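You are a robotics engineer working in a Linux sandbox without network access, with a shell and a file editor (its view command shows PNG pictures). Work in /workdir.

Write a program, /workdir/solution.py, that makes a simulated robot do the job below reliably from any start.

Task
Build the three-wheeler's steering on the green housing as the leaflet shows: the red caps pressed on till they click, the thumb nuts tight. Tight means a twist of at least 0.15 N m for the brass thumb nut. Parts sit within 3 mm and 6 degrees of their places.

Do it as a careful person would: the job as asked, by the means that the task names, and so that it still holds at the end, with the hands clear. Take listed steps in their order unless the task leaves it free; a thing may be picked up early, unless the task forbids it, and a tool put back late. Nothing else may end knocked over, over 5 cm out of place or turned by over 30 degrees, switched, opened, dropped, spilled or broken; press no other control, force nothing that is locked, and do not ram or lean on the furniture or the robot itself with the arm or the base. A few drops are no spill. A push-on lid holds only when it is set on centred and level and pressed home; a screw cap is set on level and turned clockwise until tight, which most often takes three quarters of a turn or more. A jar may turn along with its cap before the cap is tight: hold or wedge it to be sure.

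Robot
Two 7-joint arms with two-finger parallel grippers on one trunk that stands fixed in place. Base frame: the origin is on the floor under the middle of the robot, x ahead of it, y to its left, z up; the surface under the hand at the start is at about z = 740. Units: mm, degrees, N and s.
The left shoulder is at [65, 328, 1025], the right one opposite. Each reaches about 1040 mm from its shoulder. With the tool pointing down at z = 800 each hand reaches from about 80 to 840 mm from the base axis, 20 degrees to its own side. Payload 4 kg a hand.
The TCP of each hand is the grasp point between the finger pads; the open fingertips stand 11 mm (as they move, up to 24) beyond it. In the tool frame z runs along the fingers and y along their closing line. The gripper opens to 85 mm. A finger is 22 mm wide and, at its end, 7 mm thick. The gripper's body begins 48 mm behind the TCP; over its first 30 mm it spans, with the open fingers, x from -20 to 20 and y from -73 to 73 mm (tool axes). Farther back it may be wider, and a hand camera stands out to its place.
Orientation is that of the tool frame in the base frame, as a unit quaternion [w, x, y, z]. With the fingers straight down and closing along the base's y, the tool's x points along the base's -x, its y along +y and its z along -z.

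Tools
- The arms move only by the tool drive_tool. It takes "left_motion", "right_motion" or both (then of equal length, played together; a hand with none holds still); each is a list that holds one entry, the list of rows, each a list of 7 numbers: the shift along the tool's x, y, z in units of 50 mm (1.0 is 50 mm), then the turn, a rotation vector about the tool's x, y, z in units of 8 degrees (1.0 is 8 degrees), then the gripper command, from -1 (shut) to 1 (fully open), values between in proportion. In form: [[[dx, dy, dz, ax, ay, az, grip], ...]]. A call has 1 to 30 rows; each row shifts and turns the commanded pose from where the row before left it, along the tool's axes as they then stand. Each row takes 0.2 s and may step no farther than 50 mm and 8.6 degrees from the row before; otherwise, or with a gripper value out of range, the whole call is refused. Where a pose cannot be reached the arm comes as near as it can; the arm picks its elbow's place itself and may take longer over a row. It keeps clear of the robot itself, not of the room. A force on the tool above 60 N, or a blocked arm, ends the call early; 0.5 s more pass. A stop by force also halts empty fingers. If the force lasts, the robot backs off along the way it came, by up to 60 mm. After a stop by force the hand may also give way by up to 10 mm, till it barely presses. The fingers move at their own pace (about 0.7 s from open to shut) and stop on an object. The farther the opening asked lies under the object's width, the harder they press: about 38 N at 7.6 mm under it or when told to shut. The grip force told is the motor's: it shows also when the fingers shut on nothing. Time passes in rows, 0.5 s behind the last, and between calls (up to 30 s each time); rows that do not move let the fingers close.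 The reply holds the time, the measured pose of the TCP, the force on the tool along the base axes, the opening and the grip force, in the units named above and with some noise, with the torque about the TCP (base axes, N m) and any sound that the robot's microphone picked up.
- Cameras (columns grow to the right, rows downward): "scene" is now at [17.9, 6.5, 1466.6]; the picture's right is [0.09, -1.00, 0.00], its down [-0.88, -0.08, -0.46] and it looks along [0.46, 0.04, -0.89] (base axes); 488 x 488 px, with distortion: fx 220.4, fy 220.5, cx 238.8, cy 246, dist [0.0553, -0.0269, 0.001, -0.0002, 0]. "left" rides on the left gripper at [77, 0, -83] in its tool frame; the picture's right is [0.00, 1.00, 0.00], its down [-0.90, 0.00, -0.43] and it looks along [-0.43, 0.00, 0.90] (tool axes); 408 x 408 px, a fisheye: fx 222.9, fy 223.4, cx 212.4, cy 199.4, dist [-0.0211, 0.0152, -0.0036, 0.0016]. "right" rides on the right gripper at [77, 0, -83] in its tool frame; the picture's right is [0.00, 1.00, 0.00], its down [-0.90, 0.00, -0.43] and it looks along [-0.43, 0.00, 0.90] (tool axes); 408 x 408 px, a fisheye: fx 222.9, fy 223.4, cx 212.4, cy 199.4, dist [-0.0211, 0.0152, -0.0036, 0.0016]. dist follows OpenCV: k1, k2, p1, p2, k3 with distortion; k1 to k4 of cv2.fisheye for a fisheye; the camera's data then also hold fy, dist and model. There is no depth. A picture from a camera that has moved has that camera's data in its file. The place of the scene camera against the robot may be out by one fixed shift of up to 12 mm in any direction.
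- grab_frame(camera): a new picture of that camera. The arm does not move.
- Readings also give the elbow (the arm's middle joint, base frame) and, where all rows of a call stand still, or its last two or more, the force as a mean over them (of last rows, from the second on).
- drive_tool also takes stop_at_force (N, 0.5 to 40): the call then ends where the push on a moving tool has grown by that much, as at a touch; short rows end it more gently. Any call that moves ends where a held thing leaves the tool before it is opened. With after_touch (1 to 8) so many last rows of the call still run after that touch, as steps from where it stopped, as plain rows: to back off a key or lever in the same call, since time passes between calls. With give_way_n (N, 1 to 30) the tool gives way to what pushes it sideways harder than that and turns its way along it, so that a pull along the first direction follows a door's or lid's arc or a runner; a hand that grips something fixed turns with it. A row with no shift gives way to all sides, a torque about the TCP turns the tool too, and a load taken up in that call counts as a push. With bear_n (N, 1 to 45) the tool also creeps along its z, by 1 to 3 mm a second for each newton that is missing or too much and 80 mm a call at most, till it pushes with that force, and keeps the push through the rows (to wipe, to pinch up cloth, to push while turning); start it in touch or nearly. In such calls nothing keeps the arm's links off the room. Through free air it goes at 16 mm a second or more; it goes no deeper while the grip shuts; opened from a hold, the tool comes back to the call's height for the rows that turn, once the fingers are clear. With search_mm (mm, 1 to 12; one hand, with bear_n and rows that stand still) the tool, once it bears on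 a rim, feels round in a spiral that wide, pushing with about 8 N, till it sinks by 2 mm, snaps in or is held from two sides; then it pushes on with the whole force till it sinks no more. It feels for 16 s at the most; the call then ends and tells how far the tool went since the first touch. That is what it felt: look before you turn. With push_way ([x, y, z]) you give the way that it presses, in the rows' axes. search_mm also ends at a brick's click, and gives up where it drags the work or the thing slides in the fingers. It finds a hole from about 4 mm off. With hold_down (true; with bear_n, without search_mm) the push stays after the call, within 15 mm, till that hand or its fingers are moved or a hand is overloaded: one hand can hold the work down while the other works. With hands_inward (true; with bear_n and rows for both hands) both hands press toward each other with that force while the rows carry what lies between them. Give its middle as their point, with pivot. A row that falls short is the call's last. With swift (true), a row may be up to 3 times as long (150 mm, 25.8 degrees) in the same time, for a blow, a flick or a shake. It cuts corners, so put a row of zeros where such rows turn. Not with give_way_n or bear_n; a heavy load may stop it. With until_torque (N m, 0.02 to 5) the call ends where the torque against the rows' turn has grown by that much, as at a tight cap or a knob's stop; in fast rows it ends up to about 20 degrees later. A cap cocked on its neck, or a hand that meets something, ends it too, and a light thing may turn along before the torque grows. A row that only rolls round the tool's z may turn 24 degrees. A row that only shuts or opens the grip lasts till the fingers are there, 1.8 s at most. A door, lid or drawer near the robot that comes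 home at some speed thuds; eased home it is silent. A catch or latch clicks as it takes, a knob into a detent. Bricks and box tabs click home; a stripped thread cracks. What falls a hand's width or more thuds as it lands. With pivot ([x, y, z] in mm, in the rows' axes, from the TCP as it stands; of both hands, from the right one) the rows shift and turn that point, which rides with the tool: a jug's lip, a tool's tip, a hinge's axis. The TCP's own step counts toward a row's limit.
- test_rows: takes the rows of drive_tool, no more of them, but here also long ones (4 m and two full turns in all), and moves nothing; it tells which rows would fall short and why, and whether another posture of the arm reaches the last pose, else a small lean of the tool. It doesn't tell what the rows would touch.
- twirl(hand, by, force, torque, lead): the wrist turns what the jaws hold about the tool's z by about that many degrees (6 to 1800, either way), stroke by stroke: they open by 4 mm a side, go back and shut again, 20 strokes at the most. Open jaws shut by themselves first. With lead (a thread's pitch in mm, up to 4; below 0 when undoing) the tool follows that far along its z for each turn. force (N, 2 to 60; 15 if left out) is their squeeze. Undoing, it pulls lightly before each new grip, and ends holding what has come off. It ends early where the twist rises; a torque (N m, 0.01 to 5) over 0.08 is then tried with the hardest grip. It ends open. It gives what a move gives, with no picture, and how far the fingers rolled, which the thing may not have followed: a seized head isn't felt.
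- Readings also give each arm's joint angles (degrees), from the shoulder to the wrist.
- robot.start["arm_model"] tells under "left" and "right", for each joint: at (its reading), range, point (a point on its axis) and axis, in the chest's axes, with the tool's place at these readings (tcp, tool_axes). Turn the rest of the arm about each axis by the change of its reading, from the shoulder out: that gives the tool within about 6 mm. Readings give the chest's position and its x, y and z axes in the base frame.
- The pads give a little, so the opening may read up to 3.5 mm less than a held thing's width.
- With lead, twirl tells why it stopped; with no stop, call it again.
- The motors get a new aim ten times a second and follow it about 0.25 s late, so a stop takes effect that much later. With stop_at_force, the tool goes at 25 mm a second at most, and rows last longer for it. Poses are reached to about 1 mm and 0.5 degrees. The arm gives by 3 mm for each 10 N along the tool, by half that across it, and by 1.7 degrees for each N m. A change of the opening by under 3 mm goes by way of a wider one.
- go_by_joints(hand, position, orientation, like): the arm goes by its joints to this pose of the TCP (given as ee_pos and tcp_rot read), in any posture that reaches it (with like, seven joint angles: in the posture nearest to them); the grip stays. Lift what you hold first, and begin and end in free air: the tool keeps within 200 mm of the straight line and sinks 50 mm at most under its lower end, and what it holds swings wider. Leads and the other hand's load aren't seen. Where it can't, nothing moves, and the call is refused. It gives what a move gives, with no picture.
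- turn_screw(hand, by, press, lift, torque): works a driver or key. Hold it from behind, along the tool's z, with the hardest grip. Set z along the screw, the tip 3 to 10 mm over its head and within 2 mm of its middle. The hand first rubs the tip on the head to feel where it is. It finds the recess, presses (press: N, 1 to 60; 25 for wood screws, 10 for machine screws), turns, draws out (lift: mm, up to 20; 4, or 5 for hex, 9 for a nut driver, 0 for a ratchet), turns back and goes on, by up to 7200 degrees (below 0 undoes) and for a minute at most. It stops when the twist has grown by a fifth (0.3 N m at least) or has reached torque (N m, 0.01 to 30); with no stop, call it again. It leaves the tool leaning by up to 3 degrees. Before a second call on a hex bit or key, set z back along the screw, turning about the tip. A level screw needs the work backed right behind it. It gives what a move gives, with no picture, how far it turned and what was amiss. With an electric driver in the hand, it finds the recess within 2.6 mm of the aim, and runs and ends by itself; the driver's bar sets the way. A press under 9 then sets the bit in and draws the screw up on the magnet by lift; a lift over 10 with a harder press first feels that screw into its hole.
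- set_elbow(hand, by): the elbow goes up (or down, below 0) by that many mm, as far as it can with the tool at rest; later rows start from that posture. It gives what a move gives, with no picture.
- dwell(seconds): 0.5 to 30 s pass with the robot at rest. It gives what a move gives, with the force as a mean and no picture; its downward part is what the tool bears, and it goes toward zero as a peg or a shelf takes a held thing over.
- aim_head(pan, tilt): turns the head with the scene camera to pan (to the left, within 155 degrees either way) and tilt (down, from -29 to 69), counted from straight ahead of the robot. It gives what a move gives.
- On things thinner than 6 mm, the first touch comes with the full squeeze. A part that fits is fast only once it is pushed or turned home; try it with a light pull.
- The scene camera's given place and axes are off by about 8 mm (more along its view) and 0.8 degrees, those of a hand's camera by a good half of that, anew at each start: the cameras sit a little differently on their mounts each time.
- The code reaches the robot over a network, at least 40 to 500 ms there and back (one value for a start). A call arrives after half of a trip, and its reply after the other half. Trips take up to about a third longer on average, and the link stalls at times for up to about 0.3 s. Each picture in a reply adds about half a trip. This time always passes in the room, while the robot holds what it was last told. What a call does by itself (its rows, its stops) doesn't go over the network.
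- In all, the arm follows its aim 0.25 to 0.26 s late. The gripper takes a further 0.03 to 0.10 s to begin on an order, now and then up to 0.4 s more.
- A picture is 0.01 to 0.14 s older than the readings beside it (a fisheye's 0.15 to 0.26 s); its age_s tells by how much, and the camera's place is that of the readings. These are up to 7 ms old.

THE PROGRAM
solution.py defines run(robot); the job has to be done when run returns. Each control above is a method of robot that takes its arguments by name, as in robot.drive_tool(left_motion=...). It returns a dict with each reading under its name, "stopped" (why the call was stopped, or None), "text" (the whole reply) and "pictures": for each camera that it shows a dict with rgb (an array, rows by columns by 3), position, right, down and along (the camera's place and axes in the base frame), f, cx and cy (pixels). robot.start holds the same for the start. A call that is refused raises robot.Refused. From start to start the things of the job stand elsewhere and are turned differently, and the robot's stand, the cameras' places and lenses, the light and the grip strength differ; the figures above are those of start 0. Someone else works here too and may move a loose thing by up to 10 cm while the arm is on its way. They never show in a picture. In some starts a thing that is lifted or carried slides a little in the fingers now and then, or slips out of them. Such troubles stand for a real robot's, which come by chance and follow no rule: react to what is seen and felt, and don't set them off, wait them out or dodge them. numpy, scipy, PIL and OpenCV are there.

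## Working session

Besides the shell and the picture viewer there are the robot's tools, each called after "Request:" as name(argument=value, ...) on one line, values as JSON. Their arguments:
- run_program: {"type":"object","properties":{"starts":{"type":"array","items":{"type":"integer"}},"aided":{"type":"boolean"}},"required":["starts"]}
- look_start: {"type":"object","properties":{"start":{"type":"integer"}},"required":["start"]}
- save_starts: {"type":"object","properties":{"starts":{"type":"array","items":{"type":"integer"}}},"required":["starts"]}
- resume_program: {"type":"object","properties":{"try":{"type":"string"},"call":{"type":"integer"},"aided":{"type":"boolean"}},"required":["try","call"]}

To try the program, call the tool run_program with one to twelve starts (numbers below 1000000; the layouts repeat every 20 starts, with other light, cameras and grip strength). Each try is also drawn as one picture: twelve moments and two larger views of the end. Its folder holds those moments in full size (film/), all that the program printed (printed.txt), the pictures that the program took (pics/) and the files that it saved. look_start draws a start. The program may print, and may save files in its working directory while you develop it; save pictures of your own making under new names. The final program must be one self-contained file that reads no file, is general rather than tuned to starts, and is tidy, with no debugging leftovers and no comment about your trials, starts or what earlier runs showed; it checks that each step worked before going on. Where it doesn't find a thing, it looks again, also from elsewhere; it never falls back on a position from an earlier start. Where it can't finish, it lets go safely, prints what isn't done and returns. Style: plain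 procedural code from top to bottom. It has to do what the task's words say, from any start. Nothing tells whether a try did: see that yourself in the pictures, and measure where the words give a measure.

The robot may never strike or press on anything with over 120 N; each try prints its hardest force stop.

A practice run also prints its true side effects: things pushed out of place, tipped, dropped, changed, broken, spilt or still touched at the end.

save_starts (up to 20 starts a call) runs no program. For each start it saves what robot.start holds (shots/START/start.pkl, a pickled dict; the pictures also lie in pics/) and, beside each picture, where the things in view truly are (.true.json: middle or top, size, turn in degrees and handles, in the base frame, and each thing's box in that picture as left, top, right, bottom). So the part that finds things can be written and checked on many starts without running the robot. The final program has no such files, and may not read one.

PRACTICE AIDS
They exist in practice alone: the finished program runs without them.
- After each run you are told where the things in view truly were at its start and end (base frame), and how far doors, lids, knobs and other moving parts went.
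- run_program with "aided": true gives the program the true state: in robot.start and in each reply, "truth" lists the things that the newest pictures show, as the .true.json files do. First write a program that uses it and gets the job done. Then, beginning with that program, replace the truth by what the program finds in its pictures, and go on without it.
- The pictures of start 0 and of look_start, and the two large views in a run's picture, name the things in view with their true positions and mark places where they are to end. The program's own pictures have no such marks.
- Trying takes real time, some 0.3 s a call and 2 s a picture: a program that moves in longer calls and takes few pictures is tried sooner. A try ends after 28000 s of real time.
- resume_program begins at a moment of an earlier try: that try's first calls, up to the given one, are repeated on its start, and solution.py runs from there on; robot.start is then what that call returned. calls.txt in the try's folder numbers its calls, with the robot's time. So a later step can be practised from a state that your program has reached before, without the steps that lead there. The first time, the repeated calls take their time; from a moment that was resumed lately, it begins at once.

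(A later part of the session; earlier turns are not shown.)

```bash
cd /workdir && cat src/p3_motion.py src/p6_plan.py
```

```text
# ---------------------------------------------------------------- the arms

def make_arm(name, side):
    """Work out the arm's measures by turning the maker's model to its zero posture."""
    model = state.robot.start["arm_model"][name]
    moved, points, axes = pose_of(state.robot.start["chest position"]), [], []
    for at, point, axis in zip(model["at"], model["point"], model["axis"]):
        points.append(apply(moved, point))
        axes.append(moved[:3, :3] @ axis)
        moved = moved @ turned_about(np.eye(4), np.array(point), turn(unit(axis), -at))
    heights = [points[1][2], points[3][2], points[5][2], apply(moved, model["tcp"])[2]]
    arm = SimpleNamespace(name=name, side=side, shoulder=np.array([*points[0][:2], heights[0]]),
                          links=np.diff(heights), signs=np.sign(np.sum(axes, axis=1)),
                          board=np.eye(4), opening=85.0, lens=None, lens_turn=np.eye(3), tint=np.ones(3))
    arm.aim = tool_pose(arm)
    arm.home = pose_of([340, 340 * side, 1000], turn(Z, -130 * side) @ turn(Y, 180))
    return arm


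def tool_pose(arm):
    w, x, y, z = state.reading[arm.name + "_tcp_rot"]
    rotation = Rotation.from_quat([x, y, z, w]).as_matrix()
    return inverse(arm.board) @ pose_of(state.reading[arm.name + "_ee_pos"], rotation)


def opening_of(arm):
    return state.reading[arm.name + "_opening"]


def joints_of(arm):
    return np.array(state.reading[arm.name + "_joint angles"]) * arm.signs


def set_board(arm, board):
    """Take `board`, a pose in the present frame, as the board's frame from now on."""
    arm.board = arm.board @ board
    arm.aim, arm.home = inverse(board) @ arm.aim, inverse(board) @ arm.home


def wrist_from_shoulder(arm, poses):
    return poses[..., :3, 3] - poses[..., :3, 2] * arm.links[2] - apply(inverse(arm.board), arm.shoulder)


def joints_for(arm, poses):
    """The joint angles that reach a pose, or each of many, with the elbow straight up."""
    upper, fore, _ = arm.links
    wrist = wrist_from_shoulder(arm, poses) @ arm.board[:3, :3].T
    span = np.clip(np.linalg.norm(wrist, axis=-1), 150, upper + fore - 0.1)
    swing = np.arctan2(wrist[..., 1], wrist[..., 0])
    lean = np.arccos(unit(wrist)[..., 2]) - np.arccos((upper ** 2 + span ** 2 - fore ** 2) / (2 * upper * span))
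    bend = np.arccos((span ** 2 - upper ** 2 - fore ** 2) / (2 * upper * fore))
    hinge = np.stack([-np.sin(swing), np.cos(swing), 0 * swing], -1)
    forearm = np.stack([np.cos(swing) * np.sin(lean + bend), np.sin(swing) * np.sin(lean + bend), np.cos(lean + bend)], -1)
    m = np.stack([np.cross(hinge, forearm), hinge, forearm], -2) @ arm.board[:3, :3] @ poses[..., :3, :3]
    return np.degrees([swing, lean, 0 * swing, bend, np.arctan2(m[..., 1, 2], m[..., 0, 2]),
                       np.arccos(np.clip(m[..., 2, 2], -1, 1)), np.arctan2(-m[..., 2, 1], m[..., 2, 0])])


def pose_for(arm, joints):
    pose = pose_of(arm.shoulder)
    for joint, axis, length in zip(joints, (Z, Y) * 4, (0, 0, arm.links[0], 0, arm.links[1], 0, arm.links[2])):
        pose = pose @ pose_of(length * Z, turn(axis, joint))
    return inverse(arm.board) @ pose @ pose_of(rotation=turn(Z, 180))


def strain(arm, poses):
    """0 for a pose in easy reach, up to 1 near the limits, infinite beyond them.

    The limits are those of the joints, and the room left to the trunk and the other arm.
    """
    q = joints_for(arm, poses)
    room = [q[3] - 13, 138 - q[3], 115 - abs(q[4]), q[5] - 14, 112 - q[5], (158 - abs(q[6])) / 2]
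    for behind in (0, arm.links[2]):
        x, y, _ = np.moveaxis(apply(arm.board, poses[..., :3, 3] - behind * poses[..., :3, 2]), -1, 0)
        room += [(arm.side * y + 70 + 0.8 * np.maximum(x - 340, 0)) / 6, (x - 170) / 3]
    room = np.min(room, axis=0)
    return np.where(room < 0, np.inf, np.clip(1 - room / 18, 0, 1))


def within_reach(arm, pose):
    """The pose, drawn level toward the shoulder as far as the arm's length asks."""
    wrist = wrist_from_shoulder(arm, pose)
    level = np.sqrt(max((arm.links[0] + arm.links[1] - 8) ** 2 - wrist[2] ** 2, 1))
    return shifted(pose, -unit(wrist * [1, 1, 0]) * max(0, np.hypot(*wrist[:2]) - level))


def nearest_arm(place):
    return min(state.arms.values(), key=lambda arm: np.linalg.norm(apply(arm.board, place) - arm.shoulder))


def drive(arm, poses, step=45.0, pause=0, openings=None, **options):
    """Move through these poses in straight lines. False if the robot stopped on the way."""
    rows, aims = [], [arm.aim]
    for pose, opening in zip(poses, openings or [arm.opening] * len(poses)):
        start = aims[-1]
        shift, roll = pose[:3, 3] - start[:3, 3], turn_vector(start[:3, :3].T @ pose[:3, :3])
        count = int(max(np.linalg.norm(shift) / step, np.linalg.norm(roll) / 8.4)) + 1
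        for _ in range(count):
            move = shift @ aims[-1][:3, :3] / count
            rows.append([*move / 50, *roll / count / 8, np.clip(opening / 42.5 - 1, -1, 1)])
            aims.append(aims[-1] @ pose_of(move, turn(roll / count)))
        arm.opening = opening
    rows += [[0] * 6 + rows[-1][6:]] * pause
    aims += aims[-1:] * pause
    for first in range(0, len(rows), 30):
        motion = {arm.name + "_motion": [np.array(rows[first:first + 30], float).tolist()]}
        state.reading = state.robot.drive_tool(**motion, **options)
        state.sounds += [line for line in state.reading["text"].splitlines() if line.startswith("heard")]
        arm.aim, now = aims[min(first + 30, len(rows))], tool_pose(arm)
        if "lies on the row's line" in (state.reading["stopped"] or ""):
            way = unit(arm.aim[:3, 3] - aims[first][:3, 3])
            arm.aim = shifted(arm.aim, way * (way @ (now[:3, 3] - arm.aim[:3, 3])))
        astray = distance(arm.aim, now) > 9 or angle(arm.aim, now) > 3
        if astray or distance(aims[0], now) > 60 or "bear_n" in options or "measured one" in (state.reading["stopped"] or ""):
            arm.aim = now
        if astray or state.reading["stopped"]:
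            return False
    return True


def set_fingers(arm, opening):
    drive(arm, [arm.aim], openings=[float(np.clip(opening, 0, 85))])


def feel(arm, shift, force=5.0, step=4.0):
    """Shift the hand slowly. False if it touched something on the way."""
    return drive(arm, [shifted(arm.aim, shift)], step, stop_at_force=force)


def press(arm, force, **options):
    """Bear straight down with this force."""
    drive(arm, [arm.aim], pause=2, bear_n=force, push_way=(-arm.aim[2, :3]).tolist(), **options)


def settle(arm, pose, tolerance=0.35):
    """Correct the aim until the measured TCP is at the pose; the joints stick a little."""
    for _ in range(5):
        now = tool_pose(arm)
        error = pose[:3, 3] - now[:3, 3]
        if np.hypot(*error[:2]) < tolerance and abs(error[2]) < tolerance + 0.3 and angle(pose, now) < 0.5:
            return
        gain = 1.0 if np.linalg.norm(error) > 1.5 else 0.7
        roll = turn_vector(pose[:3, :3] @ now[:3, :3].T) * (angle(pose, now) > 0.4)
        if not drive(arm, [pose_of(arm.aim[:3, 3] + gain * error, turn(roll) @ arm.aim[:3, :3])], 5, stop_at_force=8):
            return


def set_posture(arm, pose):
    """Go to a pose in free air by the joints, ending with the elbow straight up."""
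    target = arm.board @ pose
    x, y, z, w = Rotation.from_matrix(target[:3, :3]).as_quat().tolist()
    try:
        state.reading = state.robot.go_by_joints(
            hand=arm.name, position=target[:3, 3].tolist(), orientation=[w, x, y, z],
            like=(joints_for(arm, pose) * arm.signs).tolist())
    except state.robot.Refused:
        return False
    arrived = distance(tool_pose(arm), pose) < 3
    arm.aim = pose if arrived else tool_pose(arm)
    return arrived


def raise_elbow(arm):
    """The elbow drifts sideways as the hand turns; bring it back up."""
    if abs(joints_of(arm)[2]) > 25:
        state.reading = state.robot.set_elbow(hand=arm.name, by=300)
        before = distance(arm.aim, tool_pose(arm))  #D
        drive(arm, [arm.aim], pause=2)
        note("elbow", joints_of(arm)[2], before, distance(arm.aim, tool_pose(arm)))  #D


def swing(arm, start, end):
    """Poses along an even turn of the joints, never sinking below the straight line."""
    q0, q1 = joints_for(arm, start), joints_for(arm, end)
    count = int(max(np.abs(q1 - q0).max() / 7.5, distance(start, end) / 40)) + 1
    path = []
    for share in np.arange(1, count) / count:
        pose = pose_for(arm, q0 + share * (q1 - q0))
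        pose[2, 3] = start[2, 3] + share * (end[2, 3] - start[2, 3])
        path.append(within_reach(arm, pose))
    return path + [end]


def holding(arm):
    return arm.opening == 0 and opening_of(arm) > 2.5


def travel(arm, goal, held=None):
    """Bring the hand, and the part it holds, to a pose in free air by the lowest clear way."""
    other = state.arms[-arm.side]
    if goal is not arm.home and distance(other.aim, other.home) > 30:
        travel(other, other.home)
    things = surroundings(held)
    load = [(solid, np.eye(4)) for solid in hand_solids(max(arm.opening, opening_of(arm)))]
    load += [(held.solid, held.hold)] if held else []
    best = None
    for height, front in [(z, x) for z in (TABLE_Z, 40, 70, 100, 130, 160, 200, 240) for x in (400, 140, 60)]:
        lifted = [within_reach(arm, shifted(pose, max(0, height - pose[2, 3]) * Z)) for pose in (arm.aim, goal)]
        ends = [shifted(pose, min(0, front - pose[0, 3]) * X) for pose in lifted]
        path = swing(arm, *ends)
        room = min([clearance(solid, pose @ at, things) for pose in path[:-1] for solid, at in load], default=99)
        if best is None or room > best[0] + 1:
            best = room, [arm.aim, lifted[0], ends[0], *path, lifted[1], goal]
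        if room > 16:
            break
    way = [pose for before, pose in zip(best[1], best[1][1:]) if not np.allclose(before, pose, atol=1e-3)]
    if drive(arm, way or [goal], 30 if held else 45, pause=2):
        raise_elbow(arm)
        return True
    note("TRAVEL FAILED", goal[:3, 3], goal[:3, 2], distance(goal, tool_pose(arm)), angle(goal, tool_pose(arm)), joints_of(arm), joints_for(arm, goal))  #D
    if held and not holding(arm):
        return False
    feel(arm, within_reach(arm, shifted(arm.aim, max(0, 170 - arm.aim[2, 3]) * Z))[:3, 3] - arm.aim[:3, 3], 15)
    above = within_reach(arm, shifted(goal, max(0, 170 - goal[2, 3]) * Z))
    return set_posture(arm, above) and drive(arm, [goal], 30, pause=2)


# ---------------------------------------------------------------- choosing grasps

APPROACH = 35.0
REGRASP_COST = 4.0
PADS_BELOW = {"plate": 12, "bush": 6, "cap": 5, "nut": 3}
SPOTS = ([(x, y) for x in (-175, -215, -260) for y in range(-400, 401, 100)]
         + [(15, y * s) for y in (180, 290, 470) for s in SIDES])


def reach_costs(arm, tools, lean=73):
    """How awkward each tool pose is for this arm; infinite if out of reach or leaning over too far."""
    leans = np.degrees(np.arccos(np.clip(-tools[..., 2, 2], -1, 1)))
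    lifted = tools + pose_of(25 * Z) - np.eye(4)
    return np.where(leans > lean, np.inf, 3 * np.maximum(strain(arm, tools), strain(arm, lifted)) ** 2 + (leans / 45) ** 2)


def hand_room(tool, width, things):
    """How much wider than `width` the fingers can open on their way to this pose, and the cost of the tightness."""
    way = -APPROACH * tool[:3, 2]
    hard = [(solid, pose) for solid, pose in things if not any(solid is cloth for cloth in state.cloth)]
    behind = clearance(hand_solids(width)[2], tool, things, way) - 6
    for spare, cost in ((16, 0), (9, 0.4), (4.5, 1.5)) if behind > 0 else ():
        fingers, links, _ = hand_solids(width + spare + 1)
        room = min(behind, clearance(fingers, tool, hard, way))
        if room > 0.3:
            room = min(room, clearance(links, tool, things, way) - 1.5, clearance(fingers, shifted(tool, way), hard, 90 * Z))
        if room > 0.3:
            return spare, cost + max(0, 1 - room / 4)
    return 0, np.inf


def grasp_costs(part, poses, things, lean=73):
    """The cost of each grasp of the part, as [pose, hand, grasp]."""
    tools = np.asarray(poses)[:, None] @ [grasp.pose for grasp in part.grasps]
    costs = np.stack([reach_costs(arm, tools, lean) for arm in state.arms.values()], 1)
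    for p, g in np.argwhere(np.isfinite(costs.min(1))):
        costs[p, :, g] += part.grasps[g].cost / 2 + hand_room(tools[p, g], part.grasps[g].width, things)[1]
    return costs


def stood_up(part, by):
    """A leaning knuckle's pose when its wheel is rolled this far toward upright, over its lowest point."""
    hub = middle_of(part)
    outward = unit(hub - apply(part.pose, 12 * Z))
    up = unit(Z - outward * outward[2])
    pose = turned_about(part.pose, hub - 38 * up, turn(np.cross(up, outward), by))
    return shifted(pose, 12 * np.radians(by) * unit(outward * [1, 1, 0]))


def ways_to_pick(part):
    """The poses in which the part can be taken, how far it is stood up first, and the grasps' costs."""
    poses, raises = list(part.pose @ part.turns), [0] * len(part.turns)
    if part.name == "knuckle" and 5 < (middle_of(part) - apply(part.pose, 12 * Z))[2] < 42:
        raises += [12, 24, 36, 48, 60]
        poses += [stood_up(part, by) for by in raises[1:]]
    costs = grasp_costs(part, poses, surroundings(part))
    for p in np.flatnonzero(raises):
        high = np.array([(poses[p] @ grasp.pose)[2, 2] < -0.68 and grasp.cost < 1 for grasp in part.grasps])
        starts = np.array([pose_of((part.pose @ grasp.pose)[:3, 3], (poses[p] @ grasp.pose)[:3, :3]) for grasp in part.grasps])
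        for a, arm in enumerate(state.arms.values()):
            costs[p, a] += np.where(high & np.isfinite(reach_costs(arm, starts)), 0.7 + (raises[p] / 30) ** 2, np.inf)
    return poses, raises, costs


def resting_places(part):
    """Poses in which the part could be put down on free ground, with the likely cost of each grasp there."""
    radius = np.linalg.norm(part.solid.points - part.looks[0][1].middles[0], axis=1).max()
    space = solid_of(cylinder(0, 0, radius + 8, 4, 90, 12))
    things = [thing for thing in surroundings(part) if thing[0] is not TABLE]
    spots = [np.array([*spot, ground(spot)]) for spot in SPOTS]
    spots = [spot for spot in spots if clearance(space, pose_of(spot), things) > 3]
    bare_table, poses, costs = [(TABLE, pose_of(-TABLE_Z * Z))], [], []
    ups = [unit([1, 0, 0.15])] if part.name == "rod" else part.rests
    for up in ups if spots else []:
        rest = pose_of(rotation=up_turn(up))
        middle, foot = apply(rest, part.looks[0][1].middles[0]), apply(rest, part.solid.points)[:, 2].min()
        rest = shifted(rest, [-middle[0], -middle[1], PADS_BELOW.get(part.name, 0) - foot])
        tools = (rest @ part.turns)[:, None] @ [grasp.pose for grasp in part.grasps]
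        moves = np.array([pose_of(spot, turn(Z, yaw)) for spot in spots for yaw in range(0, 360, 30)])
        table = np.full((len(moves), 2, len(part.grasps)), np.inf)
        for t, g in np.argwhere(tools[..., 2, 2] < -0.28):
            cost = part.grasps[g].cost / 2 + hand_room(tools[t, g], part.grasps[g].width, bare_table)[1]
            for a, arm in enumerate(state.arms.values()):
                table[:, a, g] = np.minimum(table[:, a, g], cost + reach_costs(arm, moves @ tools[t, g]))
        poses += list(moves @ rest)
        costs += list(table)
    return poses, np.array(costs)


def route(part, here, aside):
    """The best hand and grasp, given their costs here, and where to take the part with them.

    That is its place on the housing if one grasp will do, else a better pose on the table.
    """
    things = surroundings(part)
    at_goal = grasp_costs(part, shifted(state.housing @ part.goal, part.short * Z) @ part.turns, things, part.lean)
    at_goal[..., [grasp.makeshift for grasp in part.grasps]] = np.inf
    there = at_goal.min(0)
    totals, rest, at_end = here + (np.inf if aside else there), None, at_goal
    if np.isfinite(here.min()) and totals.min() > here.min() + there.min() + REGRASP_COST:
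        places, costs = resting_places(part)
        checked = {}
        while places:
            onward = there
            for _ in range(3):
                via = costs + (costs + onward).min((1, 2), keepdims=True) + REGRASP_COST
                onward = np.minimum(there, via.min(0))
            best = (here + via).min((1, 2)).argmin()
            if best in checked or len(checked) > 20:
                break
            checked[best] = grasp_costs(part, places[best] @ part.turns, things)
            costs[best] = checked[best].min(0) - 0.1
        for n in checked:
            if (here + via[n]).min() < totals.min():
                totals, rest, at_end = here + via[n], places[n], checked[n]
    if not np.isfinite(totals.min()):
        return None
    a, g = np.unravel_index(totals.argmin(), totals.shape)
    return SimpleNamespace(arm=state.arms[SIDES[a]], grasp=part.grasps[g], choice=(a, g), cost=totals.min(),
                           rest=rest, turn=part.turns[at_end[:, a, g].argmin()])


def plan(part, aside=False):
    """The part's best next move from where it lies; None if no hand can get at it."""
    poses, raises, picks = ways_to_pick(part)
    move = route(part, picks.min(0), aside)
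    if move:
        p = picks[(slice(None), *move.choice)].argmin()
        move.pose, move.stand_up = poses[p], raises[p]
    elif not part.grasps[-1].makeshift and part.name != "knuckle":
        usual = part.grasps
        part.grasps = usual + clear_of(part.solid, makeshift(usual))
        move = plan(part, aside)
        note("makeshift", move is not None)  #D
        part.grasps = usual
    return move


def replan(part, move, aside):
    """The best move for a part that sits otherwise in the fingers than was planned."""
    part.grasps.append(SimpleNamespace(pose=inverse(part.hold), width=move.grasp.width, cost=0, makeshift=move.grasp.makeshift))
    here = np.full((2, len(part.grasps)), np.inf)
    here[SIDES.index(move.arm.side), -1] = 0
    move = route(part, here, aside)
    part.grasps.pop()
    return move
```

```bash
cd /workdir && cat src/p7_handle.py src/p8_job.py
```

```text
# ---------------------------------------------------------------- picking and putting down

IN_HAND = np.array([0.8, 0.5, 0.25, 0.5, 1.5, 0.7])
SLID = np.array([0.35, 0.5, 4, 0.7, 4, 1])


def carried(part, arm):
    """Bring the held part's pose up to date with the hand, and give it."""
    part.pose = tool_pose(arm) @ part.hold
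    return part.pose


def standing_up(part, move, depth):
    """The tool's poses and openings by which the closing fingers, this deep over the rim, roll a leaning wheel up."""
    end, wheel = move.pose @ move.grasp.pose, part.looks[0][1]
    disc = np.vstack([wheel.middles[0] + (wheel.points - wheel.middles[0]) * [r, 1, r] for r in np.arange(0.2, 1.1, 0.1)])
    path, openings = [], []
    for share in np.linspace(0, 1, 4 + move.stand_up // 5):
        points = apply(inverse(end) @ stood_up(part, share * move.stand_up), disc)
        _, y, z = points[np.abs(points[:, 0]) < 12].T
        y = y[z < z.min() + depth + 1]
        openings.append(float(min(np.ptp(y) + (4 if share else 12), 85)))
        path.append(end @ pose_of([0, (y.min() + y.max()) / 2, z.min() + depth - fingertip(openings[-1])]))
    body = [(solid, part.pose) for _, solid in part.looks[1:]]
    if depth > 22 and clearance(hand_solids(openings[0])[0], path[0], body + surroundings(part)) < 1:
        return standing_up(part, move, depth - 5)
    note("stand depth", depth)  #D
    return path + [end], openings + openings[-1:]


def pick(part, move):
    """Close the fingers on the part; False if it is no longer there or is not gripped as planned."""
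    arm, grasp = move.arm, move.grasp
    path = [move.pose @ grasp.pose]
    openings = [grasp.width + hand_room(path[0], grasp.width, surroundings(part))[0]]
    if move.stand_up:
        path, openings = standing_up(part, move, 32)
    arm.opening = openings[0]
    if not travel(arm, backed(path[0], APPROACH)):
        note("no travel")  #D
        return False
    found = fit([take_view(arm)], part.looks, part.pose, screens(part), [2, 2, 0, 0, 0, 2])
    change = found.pose[:3, 3] - part.pose[:3, 3]
    note("recheck", found.share, found.evidence, change)  #D
    if (found.evidence < -3 and found.share < 0.28) or np.linalg.norm(change) > 4:
        return False
    path = [shifted(pose, change / 2) for pose in path]
    settle(arm, backed(path[0], APPROACH - 6), 0.8)
    if feel(arm, (APPROACH - 6) * path[0][:3, 2]) or distance(tool_pose(arm), path[0]) < 3:
        settle(arm, path[0])
        if move.stand_up:
            drive(arm, [shifted(pose, arm.aim[:3, 3] - path[0][:3, 3]) for pose in path[1:]], 6, openings=openings[1:])
        set_fingers(arm, 0)
    note("gripped", opening_of(arm), grasp.width, apply(inverse(path[-1]), tool_pose(arm)[:3, 3]))  #D
    if not holding(arm) or not -3.5 < opening_of(arm) - grasp.width < (5 if move.stand_up else 3.5):
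        let_go(arm, openings[0])
        return False
    part.hold = inverse(tool_pose(arm)) @ shifted(move.pose, change / 2)
    part.hold[1, 3] = inverse(grasp.pose)[1, 3]
    return True


def let_go(arm, opening):
    set_fingers(arm, opening)
    feel(arm, -APPROACH * arm.aim[:3, 2], 15, 5)


def lift(part, arm):
    """Raise the gripped part clear of where it lay, first drawing it out from under any overhang."""
    pose, things = carried(part, arm), surroundings(part)
    starts = [45 * (gap(part.solid, pose, *thing) < 1) for thing in things]
    ways = [np.zeros(3)] + [turn(Z, a) @ X * far for far in (10, 20, 35, 55) for a in range(180, 540, 30)]
    load = [(part.solid, shifted(pose, 3 * Z))] + [(solid, shifted(arm.aim, 3 * Z)) for solid in hand_solids(opening_of(arm))]
    for way in ways:
        if (all(gap(part.solid, shifted(pose, way + z * Z), *thing, 130 * Z) > 0.9 for z, thing in zip(starts, things))
                and all(gap(*one, *thing, way) > min(gap(*one, *thing), 1) - 0.5 for one in load for thing in things)):
            if way.any():
                note("draw out", way)  #D
                feel(arm, 3 * Z, 12)
                feel(arm, way, 12)
            break
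    on_pin = gap(part.solid, pose, FITTINGS, state.housing) < 0
    feel(arm, (max(part.entry + 4, 25) if on_pin else 25) * Z, 15, 5)
    return holding(arm)


def measure_hold(part, view):
    """Fit the part's pose in the fingers, where it may have slid down or turned."""
    expected, things, closing = view.tool @ part.hold, screens(part), view.tool[:3, 1]
    level = unit(np.cross(closing, Z))
    axes = np.array([level, closing, np.cross(level, closing)]).T
    scale = 3 if is_large(part) else 1
    found = fit([view], part.looks, expected, things, scale * IN_HAND, (4, 3, 2, 2), axes)
    guesses = [shifted(expected, -down * axes[:, 2]) for down in (0, 3, 7)]
    if part.name == "knuckle":
        wheel = fit([view], part.looks[:1], expected, things, scale * SLID, (16, 12, 8, 4), axes)
        guesses += sorted((rolled(part, wheel.pose, roll) for roll in range(0, 360, 10)),
                          key=lambda pose: -body_match(part, [view], pose, things))[:4]
    slid = max((fit([view], part.looks, guess, things, scale * SLID, (4 * scale, 4, 3, 2, 2), axes) for guess in guesses),
               key=by_evidence)
    note("hold", found.share, found.evidence, delta(view.tool, expected, found.pose), "slid", slid.share, slid.evidence, delta(view.tool, expected, slid.pose))  #D
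    sunk = expected[2, 3] - slid.pose[2, 3] > 1.7
    if slid.share > found.share + (0.15 if not sunk else 0.07 if is_large(part) else -0.05):
        found = slid
    if found.share > 0.4:
        part.hold = inverse(view.tool) @ found.pose
    part.pose = view.tool @ part.hold
    mark(view, part)  #D


def put_down(part, arm, pose):
    """Lower the held part onto the ground in this pose and let go of it; False if it was not got there."""
    tool = pose @ inverse(part.hold)
    if not travel(arm, shifted(tool, 25 * Z), part):
        return False
    set_down(part, arm)
    return True


def set_down(part, arm):
    """Lower the held part until it rests on whatever is under it, and let go."""
    for _ in range(3):
        height = apply(carried(part, arm), part.solid.points)[:, 2].min() - TABLE_Z
        feel(arm, -(height + 6) * Z, 3, 2)
        if clearance(part.solid, carried(part, arm), surroundings(part)) < 12:
            break
    note("set down", part.pose[:3, 3], clearance(part.solid, part.pose, surroundings(part)))  #D
    let_go(arm, opening_of(arm) + max(hand_room(shifted(arm.aim, Z), opening_of(arm), surroundings(part))[0], 5))


# ---------------------------------------------------------------- fitting parts

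def track_housing(views):
    """The housing has some play in its cradle: measure it anew, and move what is fitted along."""
    things = [(solid, pose) for solid, pose in screens() if solid is not DECK]
    found = fit(views, HOUSING_LOOKS, state.housing, things, [2, 2, 0, 0, 0, 1.5])
    note("housing", found.share, found.evidence, delta(np.eye(4), np.eye(4), found.pose))  #D
    if found.share > 0.45:
        for part in state.parts:
            if part.fitted:
                part.pose = found.pose @ inverse(state.housing) @ part.pose
        state.housing = found.pose


def track_pins(views):
    """Measure the fitted knuckles, which swing freely, and give the tips of their pins."""
    tips = []
    for part in state.parts:
        if part.name == "knuckle":
            found = fit(views, part.looks, part.pose, screens(part), [6, 1.5, 0.3, 1, 0.7, 8], (8, 6, 4, 3, 2, 2))
            part.pose = found.pose if found.share > 0.45 else part.pose
            pin = fit(views, part.looks[:0:-1], part.pose, screens(part), [0.7, 0.7, 0, 0, 0, 1], (2, 2))
            tips.append(apply(pin.pose, [-50, 0, 29]))
            note("pin", found.share, apply(inverse(state.housing) @ part.pose, [-50, 0, 29]), pin.share, pin.evidence, apply(inverse(state.housing), tips[-1]))  #D
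    return tips


def aim_for(part, arm):
    """Measure the held part and its place in one picture, and give the pose it has to reach."""
    carried(part, arm)
    view = take_view(arm)
    track_housing([view])
    measure_hold(part, view)
    goal = state.housing @ part.goal
    if part.name in ("rod", "cap"):
        state.pins = track_pins([view])
    if part.name == "cap":
        goal[:2, 3] = min(state.pins, key=lambda tip: abs(tip[1] - goal[1, 3]))[:2]
    return goal


def lower(part, arm, goal, start, force=4.0):
    """Line the part up `start` above the goal and lower it until it touches; gives the height left."""
    settle(arm, shifted(goal, start * Z) @ inverse(part.hold))
    feel(arm, -(start + 3) * Z, force, 1.5)
    note("lowered", delta(np.eye(4), goal, carried(part, arm)), state.reading[arm.name + "_ft_force"], state.reading["stopped"] is not None)  #D
    return carried(part, arm)[2, 3] - goal[2, 3]


def thread_rod(part, arm, goal):
    """Hook one eye over its pin, draw that knuckle along till the other eye meets its pin, and level the rod."""
    offsets = [apply(inverse(goal), tip)[1] - 68 * side for tip, side in zip(state.pins, SIDES)]
    first = int(abs(offsets[1]) > abs(offsets[0]))
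    side = SIDES[first]
    along = unit((state.pins[0] - state.pins[1]) * [1, 1, 0])
    level = np.array([np.cross(along, Z), along, Z]).T
    tilted = level @ turn(X, -4 * side)
    hooked = pose_of([*state.pins[first][:2], goal[2, 3] + part.entry - 2], tilted) @ pose_of(-68 * side * Y)
    if lower(part, arm, hooked, 5, 2.5) > 0.3:
        return False
    middle = state.pins[1 - first] + 68 * side * along
    settle(arm, pose_of([*middle[:2], goal[2, 3] + part.entry], tilted) @ inverse(part.hold))
    tool = pose_of([*middle[:2], goal[2, 3] + part.entry - 3], level) @ inverse(part.hold)
    drive(arm, [arm.aim @ inverse(tool_pose(arm)) @ tool], 0.6, stop_at_force=2.5)
    note("levelled", delta(np.eye(4), goal, carried(part, arm)), state.reading[arm.name + "_ft_force"], state.reading[arm.name + "_wrist_torque"], state.reading["stopped"] is not None)  #D
    return carried(part, arm)[2, 3] < goal[2, 3] + part.entry - 1


def seat(part, arm, goal):
    """Lower the held part into its place, feeling round for it where it catches; True if it went home."""
    if part.name == "rod" and not thread_rod(part, arm, goal):
        return False
    height = lower(part, arm, goal, part.entry + (-2.5 if part.name == "rod" else 2.5))
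    if part.short + 1 < height < part.entry - 3:
        press(arm, 18 if part.name == "cap" else 7)
    if carried(part, arm)[2, 3] - goal[2, 3] > part.short + 1.8 and not clicked():
        press(arm, 15 if part.name == "cap" else 10, search_mm=3)
        note("searched", delta(np.eye(4), goal, carried(part, arm)))  #D
    x, y, height = carried(part, arm)[:3, 3] - goal[:3, 3] - part.short * Z
    if not holding(arm) or height > 5.5 or np.hypot(x, y) > (2.2 if part.name == "block" else 5):
        return False
    return clicked() or (height < 1.8 and part.name != "nut") or caught(arm)


def caught(arm):
    """Whether the held part resists a small push to the side, as it does on a pin or in a slot."""
    start = arm.aim
    free = feel(arm, 4 * X, 4, 0.7)
    drive(arm, [start], 2)
    note("caught", not free)  #D
    return not free


def clicked():
    return any("snap" in sound for sound in state.sounds)


def click_home(arm):
    """Press the cap until it is heard to click."""
    for force in (12, 22, 35):
        if not clicked():
            press(arm, force)
    return clicked()


def tighten(part, arm):
    """Twirl the nut down its stud, gripped anew on the stud's axis, until it takes the full twist."""
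    stud = (state.housing @ part.goal)[:3, 3]
    for _ in range(6):
        set_fingers(arm, 34)
        settle(arm, pose_of(stud + (fingertip(24) - 0.5) * Z, up_turn(-arm.aim[:3, 2]) @ arm.aim[:3, :3]), 0.5)
        set_fingers(arm, 0)
        if abs(opening_of(arm) - 24) > 3:
            return False
        press(arm, 6)
        state.reading = state.robot.twirl(hand=arm.name, by=1080, force=20, torque=0.25, lead=1.0)
        arm.aim, arm.opening = tool_pose(arm), opening_of(arm)
        note("twirled", tool_pose(arm)[:3, 3] - stud, state.reading.get("fingers rolled"))  #D
        if "rose to the torque" in (state.reading["stopped"] or ""):
            return True
    return False


def insert(part, arm):
    """Bring the held part to its place, fix it there and let go; False if it would not go in."""
    above = shifted(state.housing @ part.goal, (part.entry + 14) * Z)
    state.sounds.clear()
    done = False
    if travel(arm, above @ inverse(part.hold), part):
        for attempt in range(5):
            goal = shifted(aim_for(part, arm), turn(Z, 90 * attempt) @ X * 0.7 * (attempt > 0))
            done = seat(part, arm, goal) and (part.name != "cap" or click_home(arm))
            if done or not holding(arm):
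                break
            feel(arm, (above[2, 3] - carried(part, arm)[2, 3]) * Z, 20)
    if not done:
        return False
    done = part.name != "nut" or tighten(part, arm)
    width = opening_of(arm)
    let_go(arm, width + max(hand_room(shifted(arm.aim, Z), width, surroundings(part))[0], 4.5))
    part.pose = goal
    return done


def steady(view):
    """Correct a view's camera place by the housing's outline in it."""
    things = [(solid, pose) for solid, pose in screens() if solid is not DECK]
    found = fit([view], HOUSING_LOOKS, state.housing, things, [1, 1, 0.5, 0.2, 0.2, 0.3], (3, 2, 2))
    view.pose = state.housing @ inverse(found.pose) @ view.pose
    view.eye = view.pose[:3, 3]


def sits_right(part):
    """Look at the part's place from several sides and tell whether the part sits there."""
    goal, views = state.housing @ part.goal, []
    arm = max(state.arms.values(), key=lambda one: distance(one.aim, one.home))
    for sides, margin in ((((50, 55), (110, 75), (250, 60)), 0.8), (((180, 45), (90, 40)), 1)):
        views += [look(arm, goal[:3, 3], 175, -arm.side * heading, pitch) for heading, pitch in sides]
        track_housing(views)
        for view in views:
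            steady(view)
        goal = state.housing @ part.goal
        found = fit(views, part.looks, goal, screens(part), [2, 2, 1.5, 3, 3, 6])
        part.pose = found.pose
        tilt = np.degrees(np.arccos(min(part.pose[2, 2], 1)))
        note("sits", found.share, found.evidence, delta(np.eye(4), goal, part.pose))  #D
        [mark(view, part) for view in views]  #D
        if found.share > 0.45 and distance(part.pose, goal) < 3 * margin and tilt < 6 * margin and angle(part.pose, goal) < 12:
            return part.name != "knuckle" or right_way_round(part, views)
    return False


# ---------------------------------------------------------------- the job

def carry_out(part, move, aside=False):
    """Pick the part and take it where the move leads; True if it was fitted."""
    arm, origin = move.arm, move.pose
    note("MOVE", arm.name, move.grasp.width, "cost", move.cost, "stand", move.stand_up, "tool", (move.pose @ move.grasp.pose)[:3, 2], "rest", None if move.rest is None else (move.rest[:3, 3], move.rest[2, :3]))  #D
    if not pick(part, move):
        return False
    if lift(part, arm):
        measure_hold(part, take_view(arm))
        planned = inverse(move.grasp.pose)
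        if distance(inverse(part.hold), move.grasp.pose) > 4 or angle(part.hold, planned) > 8:
            move = replan(part, move, aside)
            note("REPLAN", move and (move.cost, move.rest is None))  #D
        if move:
            part.hold, origin = part.hold @ inverse(move.turn), origin @ inverse(move.turn)
            if move.rest is not None:
                put_down(part, arm, move.rest)
            elif insert(part, arm):
                return True
    if holding(arm) and not put_down(part, arm, origin) and holding(arm):
        set_down(part, arm)
    if arm.opening == 0:
        note("LOST")  #D
        carried(part, arm)
        let_go(arm, 30)
    return False


def loose_parts(but):
    return [part for part in state.parts if part is not but and part.pose is not None and not part.fitted]


def put_aside(part):
    """Move a loose part to free ground; False if no hand can get at it."""
    move = locate(part) and plan(part, aside=True)
    if move:
        carry_out(part, move, aside=True)
    return bool(move)


def make_room(part):
    """Move the nearest loose part out of the way of one that no hand can get at."""
    for other in sorted(loose_parts(part), key=lambda other: gap(other.solid, other.pose, part.solid, part.pose))[:2]:
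        if gap(other.solid, other.pose, part.solid, part.pose) < 80 and put_aside(other):
            return


def clear_place(part):
    """Take a loose part away that lies where this one is to go."""
    for other in loose_parts(part):
        if gap(part.solid, state.housing @ part.goal, other.solid, other.pose, part.entry * Z) < 1:
            note("CLEAR:", other.name)  #D
            put_aside(other)


def attempt(part):
    """Find the part and make its next move; True once it sits in its place, None if it was not found."""
    note("=====", part.name, part.goal[1, 3])  #D
    clear_place(part)
    if not locate(part):
        note("NOT FOUND")  #D
        return None
    compare(part)  #D
    move = plan(part)
    if not move:
        note("NO PLAN")  #D
        make_room(part)
    return bool(move) and carry_out(part, move) and sits_right(part)


def free_hands():
    """Set down whatever a hand still holds, and take both hands away."""
    for arm in sorted(state.arms.values(), key=lambda one: -distance(one.aim, one.home)):
        arm.aim = tool_pose(arm)
        if holding(arm):
            feel(arm, (TABLE_Z - arm.aim[2, 3]) * Z, 3, 2)
            let_go(arm, opening_of(arm) + 8)
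        travel(arm, arm.home)


def install(part):
    """Fit one part, starting over from where it then lies whenever a step fails."""
    outcomes = []
    while True not in outcomes and len(outcomes) < 16 and outcomes.count(None) < 3:
        try:
            outcomes.append(attempt(part))
        except state.robot.Refused as refusal:
            print("The robot refused a move:", refusal)
            outcomes.append(False)
            free_hands()
    compare(part)  #D
    return outcomes[-1] is True


def take_stock():
    """Find the housing, calibrate both hand cameras on it and note where all parts lie."""
    for arm in state.arms.values():
        set_posture(arm, arm.home)
    place = spot_housing()
    if place is None:
        return False
    state.cloth = [solid_of(box(-400, 400, -600, 600, TABLE_Z, 55))]
    views = []
    for arm in state.arms.values():
        set_board(arm, pose_of(place))
    for arm in state.arms.values():
        own = calibrate(arm) or calibrate(arm)
        note("board", arm.board[:3, 3], turn_vector(arm.board[:3, :3]), arm.lens, turn_vector(arm.lens_turn), arm.tint)  #D
        if not own:
            return False
        views += own
    state.cloth = spot_cloth(views)
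    survey(state.parts, views)
    [compare(part) for part in state.parts]  #D
    return True


def run(robot):
    wake(robot)
    if take_stock():
        for part in state.parts:
            checkpoint(part)  #D
            part.fitted = install(part)
            if not part.fitted:
                break
    else:
        print("The green housing was not found.")
    free_hands()
    missing = [part.name for part in state.parts if not part.fitted]
    print("Not fitted: " + ", ".join(missing) if missing else "The steering is built.")
```

```bash
cd /workdir && cat src/p4_vision.py
```

```text
# ---------------------------------------------------------------- pictures

def ramp(value, low, high):
    return np.clip((value - low) / (high - low), 0, 1)


HUES = {"green": (105, 35, 0.25), "pink": (335, 17, 0.3), "blue": (220, 22, 0.3), "teal": (185, 22, 0.3),
        "yellow": (47, 10, 0.61), "orange": (25, 10, 0.6), "brass": (42, 11, 0.58), "red": (3, 12, 0.4)}


def colour_map(view, colour, glints=True):
    """For each pixel, from 0 to 1, how well it has this colour, or may be a glint on such a thing."""
    if colour not in view.maps:
        smooth = cv2.GaussianBlur(view.rgb, (0, 0), 0.6) * view.arm.tint.astype(np.float32) / 255
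        hue, vivid, bright = cv2.split(cv2.cvtColor(smooth, cv2.COLOR_RGB2HSV))
        if colour == "black":
            shares = [ramp(bright, 0.3, 0.2) * ramp(vivid, 0.55, 0.4)]
        elif colour == "silver":
            shares = [ramp(bright, 0.12, 0.2) * ramp(vivid + 0.25 * bright, 0.47, 0.39)]
        else:
            middle, spread, least = HUES[colour]
            off = np.abs((hue - middle + 180) % 360 - 180)
            tinged = ramp(off, spread + 3, spread - 3) * ramp(vivid, least - 0.06, least + 0.06)
            shares = [tinged * ramp(bright, 0.2, 0.36), tinged * ramp(bright, 0.1, 0.18)]
            if colour in ("orange", "brass"):
                shares += [ramp(bright, 0.83, 0.91) * ramp(vivid, 0.14, 0.24) * (off < 35), ramp(view.rgb[..., 1], 240, 252)]
            if colour in ("orange", "brass", "yellow"):
                shares.append(ramp(np.abs(hue - 68), 20, 16) * ramp(vivid, least - 0.26, least - 0.16))
            if colour == "orange":
                shares.append(ramp(np.abs(hue - 42), 14, 10) * ramp(vivid, 0.7, 0.8) * ramp(bright, 0.62, 0.52))
            if colour in ("orange", "red"):
                shares.append(ramp(off, spread + 3, spread) * ramp((hue + 90) % 360, 119, 116)
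                              * ramp(vivid, 0.2, 0.28) * ramp(bright, 0.35, 0.5))
        view.maps[colour] = shares[0].astype(np.float32), np.max(shares, axis=0).astype(np.float32)
    return view.maps[colour][glints]


def place_camera(view):
    """Work out where the camera was, from the hand's readings and the camera's mount."""
    back = inverse(view.arm.board)
    view.tool = back @ view.raw_tool
    view.pose = back @ pose_of(view.raw_tool[:3, 3] + view.axes @ view.arm.lens, view.axes @ view.arm.lens_turn)
    view.eye = view.pose[:3, 3]


def take_view(arm):
    picture = state.robot.grab_frame(camera=arm.name)["pictures"][arm.name]
    axes = Rotation.from_matrix(np.array([picture[k] for k in ("right", "down", "along")]).T).as_matrix()
    view = SimpleNamespace(arm=arm, rgb=np.asarray(picture["rgb"], np.float32), maps={}, axes=axes,
                           raw_tool=arm.board @ tool_pose(arm), opening=opening_of(arm),
                           focal=np.array([picture["f"], picture["fy"]]),
                           centre=np.array([picture["cx"], picture["cy"]]), dist=np.array(picture["dist"]))
    if arm.lens is None:
        arm.lens = (np.array(picture["position"]) - view.raw_tool[:3, 3]) @ axes
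    place_camera(view)
    return view


def bulge(view, off_axis):
    k1, k2, k3, k4 = view.dist
    square = off_axis ** 2
    return 1 + square * (k1 + square * (k2 + square * (k3 + square * k4)))


def project(view, points):
    local = (points - view.eye) @ view.pose[:3, :3]
    radius = np.hypot(local[..., 0], local[..., 1]) + 1e-9
    off_axis = np.minimum(np.arctan2(radius, local[..., 2]), 1.4)
    return view.centre + view.focal * local[..., :2] * (off_axis * bulge(view, off_axis) / radius)[..., None]


def rays(view, pixels):
    flat = (pixels - view.centre) / view.focal
    radius = off_axis = np.linalg.norm(flat, axis=-1, keepdims=True) + 1e-9
    for _ in range(4):
        off_axis = radius / bulge(view, off_axis)
    return np.concatenate([flat / radius * np.sin(off_axis), np.cos(off_axis)], -1) @ view.pose[:3, :3].T


def sample(image, pixels, how=cv2.INTER_LINEAR):
    return cv2.remap(image, pixels.astype(np.float32), None, how)


def in_sight(view, points, things):
    """Which points the picture shows, clear of its rim, of the hand and of these things."""
    half = view.rgb.shape[0] / 2
    seen = np.linalg.norm(project(view, points) - half, axis=1) < half - 4
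    things = things + [(solid, view.tool) for solid in hand_solids(view.opening)[:2]]
    seen[seen] = ~hidden(view.eye, points[seen], things)
    return seen


# ---------------------------------------------------------------- fitting outlines

def outline(view, solid, pose, spacing):
    """Points on the solid's outline as this camera sees it, and the outline's direction there."""
    points = apply(pose, solid.points)
    local = (points - view.eye) @ up_turn(points.mean(0) - view.eye).T
    flat = local[:, :2] / np.maximum(local[:, 2:], 1) * view.focal[0]
    hulls = [start + cv2.convexHull(flat[start:start + len(lump)].astype(np.float32), returnPoints=False)[:, 0]
             for start, lump in zip(solid.starts, solid.lumps)]
    a, b = np.concatenate(hulls), np.concatenate([piece for hull in hulls for piece in (hull[1:], hull[:1])])
    sides = flat[b] - flat[a]
    lengths = np.hypot(sides[:, 0], sides[:, 1]) + 1e-9
    ends = np.cumsum(lengths)
    along = np.arange(spacing / 2, min(ends[-1], 5000), spacing)
    k = np.searchsorted(ends, along)
    share = ((ends[k] - along) / lengths[k])[:, None]
    if len(hulls) > 1:
        spots = local[a[k]] * share + local[b[k]] * (1 - share)
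        spots = spots[:, :2] / np.maximum(spots[:, 2:], 1) * view.focal[0]
        outward = sides[:, ::-1] * [1, -1] / lengths[:, None]
        firsts = np.cumsum([0] + [len(hull) for hull in hulls[:-1]])
        outside = np.maximum.reduceat(spots @ outward.T - np.sum(flat[a] * outward, axis=1), firsts, axis=1)
        alone = (outside < 1).sum(1) < 2
        k, share = k[alone], share[alone]
    return points[a[k]] * share + points[b[k]] * (1 - share), unit(points[b[k]] - points[a[k]])


def match_edges(view, looks, pose, things, reach):
    """Seek the picture's edge across each outline point, up to `reach` pixels to either side.

    Each row holds the point (3), how its shift moves it outward in the picture (3), how far
    outward the edge lies, and whether there is one.
    """
    rows = [np.zeros((0, 8))]
    for colour, solid in looks:
        points, ways = outline(view, solid, pose, 2.0 if reach < 4 else 3.5)
        seen = in_sight(view, points, things + [(other, pose) for _, other in looks if other is not solid])
        if not seen.any():
            continue
        points, ways = points[seen], ways[seen]
        pixels = project(view, points)
        change = project(view, points[:, None] + 0.1 * np.eye(3)) * 10 - pixels[:, None] * 10
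        along = unit(np.einsum("nk,nkp->np", ways, change))
        outward = along[:, ::-1] * [1, -1]
        steps = np.arange(-reach - 3, reach + 3.1, 0.5)
        line = pixels[:, None] + outward[:, None] * steps[:, None]
        profile = sum(sample(view.rgb, line + along[:, None] * d, cv2.INTER_CUBIC) for d in (-0.5, 0.5))
        contrast = np.linalg.norm(gaussian_filter1d(profile, 1.0, axis=1, order=1), axis=2)
        own = sample(colour_map(view, colour), line)
        drop = np.maximum(own[:, 3:-9], own[:, :-12]) - np.minimum(own[:, 9:-3], own[:, 12:])
        before, here, after = contrast[:, 5:-7], contrast[:, 6:-6], contrast[:, 7:-5]
        merit = (here * drop * (drop > 0.3) * (here >= before) * (here >= after)
                 * np.exp(-0.5 * (steps[6:-6] / reach) ** 2))
        best = np.arange(len(points)), merit.argmax(1)
        fine = 0.25 * (before - after)[best] / np.minimum((before - 2 * here + after)[best], -1e-6)
        rows.append(np.c_[points, np.einsum("nkp,np->nk", change, outward),
                          steps[6:-6][best[1]] + np.clip(fine, -0.3, 0.3), merit[best] > 2])
    return np.vstack(rows)


def edge_equations(edges, centre, reach):
    """Weighted linear equations for the shift and the turn about `centre` that close the misfits."""
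    weight = edges[:, 7] / np.sqrt(1 + (edges[:, 6] / max(0.5, reach / 3)) ** 2)
    slopes = np.c_[edges[:, 3:6], np.radians(np.cross(edges[:, :3] - centre, edges[:, 3:6]))]
    return slopes * weight[:, None], edges[:, 6] * weight


def judge(views, looks, pose, things):
    """A pose with the share of its visible outline that has an edge, and the evidence in sum."""
    edges = np.vstack([match_edges(view, looks, pose, things, 2) for view in views])
    matched = np.sum(edges[:, 7] * np.exp(-0.5 * (edges[:, 6] / 0.9) ** 2))
    return SimpleNamespace(pose=pose, share=matched / max(len(edges), 12), evidence=matched - 0.4 * len(edges))


def fit(views, looks, pose, things, slack, reaches=(6, 4, 3, 2, 2), axes=np.eye(3)):
    """Move a pose until its outline lies on the pictures' edges, and judge it.

    `slack` tells how far it may well be off, along the three axes and about them.
    """
    to_board = np.kron(np.eye(2), axes) * slack
    moved = np.zeros(6)
    for reach in reaches:
        edges = np.vstack([match_edges(view, looks, pose, things, reach) for view in views])
        centre = apply(pose, looks[0][1].middles[0])
        for _ in range(3):
            slopes, misfits = edge_equations(edges, centre, reach)
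            slopes = slopes @ to_board
            step = np.linalg.solve(slopes.T @ slopes + np.eye(6), slopes.T @ misfits - moved)
            moved += step
            shift, roll = np.split(to_board @ step, 2)
            edges[:, 6] -= np.sum(edges[:, 3:6] * (shift + np.cross(np.radians(roll), edges[:, :3] - centre)), axis=1)
            pose = shifted(turned_about(pose, centre, turn(roll)), shift)
    return judge(views, looks, pose, things)


def best_fit(views, looks, guesses, things, slack, reaches):
    """Fit from many guesses in the first views, and carry on with the better ones in all views."""
    fits = sorted((fit(views[:3], looks, guess, things, slack, reaches) for guess in guesses), key=by_evidence)
    return max((fit(views, looks, found.pose, things, slack) for found in fits[-3:]), key=by_evidence)


def by_evidence(found):
    return found.evidence


# ---------------------------------------------------------------- the housing and the cameras' mounts

HOUSING_LOOKS = [("green", DECK)]
LYING = np.array([10, 10, 5, 0.01, 0.01, 20])
FREE = np.array([10, 10, 5, 15, 15, 20])


def spot_housing():
    """Roughly where the housing is in the base frame: the head camera's largest bright green patch."""
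    for pan, tilt in ((0, 52), (25, 52), (-25, 52), (0, 35)):
        state.reading = state.robot.aim_head(pan=pan, tilt=tilt)
        picture = state.robot.grab_frame(camera="scene")["pictures"]["scene"]
        red, green, blue = cv2.split(cv2.GaussianBlur(np.asarray(picture["rgb"], np.float32), (0, 0), 1))
        mask = ((green > 1.2 * red) & (green > 1.7 * blue) & (green > 30)).astype(np.uint8)
        _, _, stats, middles = cv2.connectedComponentsWithStats(mask)
        lens = np.array([[picture["f"], 0, picture["cx"]], [0, picture["fy"], picture["cy"]], [0, 0, 1]])
        for k in 1 + np.argsort(-stats[1:, cv2.CC_STAT_AREA]):
            u, v = cv2.undistortPoints(middles[k].reshape(1, 1, 2), lens, np.array(picture["dist"])).ravel()
            ray = np.array([u, v, 1]) @ [picture["right"], picture["down"], picture["along"]]
            depth = (740 - TABLE_Z - picture["position"][2]) / ray[2]
            area = stats[k, cv2.CC_STAT_AREA] * (depth / picture["f"]) ** 2 / abs(ray[2])
            if depth > 0 and 14000 < area < 34000:
                return np.array(picture["position"]) + depth * ray + 22 * X
    return None


def camera_pose(target, away, heading, pitch):
    """The tool's pose whose camera looks at the target from this far, heading this way and pitched down."""
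    rotation = turn(Z, heading) @ turn(Y, 115.5 + pitch)
    return pose_of(target - rotation @ (np.array([77, 0, -83]) + away * np.array([-0.43, 0, 0.903])), rotation)


def look(arm, target, away, heading, pitch):
    """A view of the target, from the nearest place to the wished one that is clear and in reach."""
    things = surroundings()
    changes = [(dh, dp, da) for dh in range(-180, 180, 15) for dp in range(-30, 50, 8) for da in (0, 40, 90, 160)]
    for dh, dp, da in sorted(changes, key=lambda c: abs(c[0]) / 2 + abs(c[1]) + c[2] / 3):
        pose = camera_pose(np.array(target, float), away + da, heading + dh, pitch + dp)
        if strain(arm, pose) < 0.8 and min(clearance(s, pose, things) for s in hand_solids(85)) > 18:
            arm.opening = 85.0
            travel(arm, pose)
            break
    return take_view(arm)


def patches(view, colour, mask=True):
    """The picture's patches of a colour, as the ray through each one's middle and its solid angle."""
    _, _, stats, middles = cv2.connectedComponentsWithStats(((colour_map(view, colour, False) > 0.5) & mask).astype(np.uint8))
    return [(ray, area / view.focal[0] ** 2) for ray, area in zip(rays(view, middles[1:]), stats[1:, cv2.CC_STAT_AREA])
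            if ray[2] < -0.4 and area > 12]


def at_height(view, ray, height):
    return view.eye + ray * (height - view.eye[2]) / ray[..., 2:]


def balance_colours(arm, views):
    """Take the board's bare wood as the measure of this camera's brightness and colour cast."""
    wood = np.array([[x, y * s, BOARD_Z] for x in range(-100, 170, 20) for y in range(105, 185, 15) for s in SIDES])
    seen = [sample(view.rgb, project(view, wood)[None])[0][in_sight(view, wood, [(DECK, np.eye(4))])] for view in views]
    arm.tint = np.array([150, 125, 92]) / np.median(np.vstack(seen), axis=0)
    for view in views:
        view.maps.clear()


def adjust_mount(arm, views):
    """Fit the board's frame and the camera's true mount together to the housing's outline."""
    things = [(FITTINGS, np.eye(4)), (BOARD, np.eye(4))]
    for reach in (14, 10, 6, 4, 3, 2, 2, 2):
        slopes, misfits = [0.2 * np.eye(10)], [np.zeros(10)]
        for view in views:
            place_camera(view)
            edges = match_edges(view, HOUSING_LOOKS, np.eye(4), things, reach)
            of_housing, misfit = edge_equations(edges, np.zeros(3), reach)
            of_camera, _ = edge_equations(edges, view.eye, reach)
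            slopes.append(np.c_[of_housing[:, [0, 1, 2, 5]], -of_camera @ np.kron(np.eye(2), view.axes)])
            misfits.append(misfit)
        step = np.linalg.lstsq(np.vstack(slopes), np.hstack(misfits), rcond=None)[0]
        set_board(arm, pose_of(step[:3], turn(Z, step[3])))
        arm.lens, arm.lens_turn = arm.lens + step[4:7], turn(step[7:]) @ arm.lens_turn
    for view in views:
        place_camera(view)
    return judge(views, HOUSING_LOOKS, np.eye(4), things).share > 0.5


def calibrate(arm):
    """Take views all round the housing and over the table; none are given if the housing is not found."""
    views = [look(arm, (0, 0, 0), away, -arm.side * heading, pitch)
             for away, heading, pitch in ((240, 90, 85), (210, 90, 42), (210, 135, 65), (220, 190, 95), (230, 250, 80))]
    balance_colours(arm, views)
    green = patches(views[0], "green")
    if not green:
        return []
    middle = at_height(views[0], max(green, key=lambda patch: patch[1])[0], 0)
    guesses = [pose_of(middle, turn(Z, yaw)) @ pose_of(10 * X) for yaw in range(-45, 46, 15)]
    set_board(arm, best_fit(views[:1], HOUSING_LOOKS, guesses, [], [20, 20, 20, 0, 0, 30], (16, 12, 5)).pose)
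    if not adjust_mount(arm, views):
        return []
    views += overview(arm)
    return views if adjust_mount(arm, views) else []


def overview(arm):
    """Views that cover this arm's half of the table."""
    return [look(arm, (x, y * arm.side, TABLE_Z), 330, 180, pitch)
            for x, y, pitch in ((40, 200, 92), (40, 420, 92), (-150, 420, 66), (-150, 170, 66))]


def wake(robot):
    state.robot, state.reading = robot, robot.start
    state.cloth, state.sounds, state.hand_solids = [], [], {}
    state.housing, state.parts = np.eye(4), leaflet_order()
    state.arms = {1: make_arm("left", 1), -1: make_arm("right", -1)}
```

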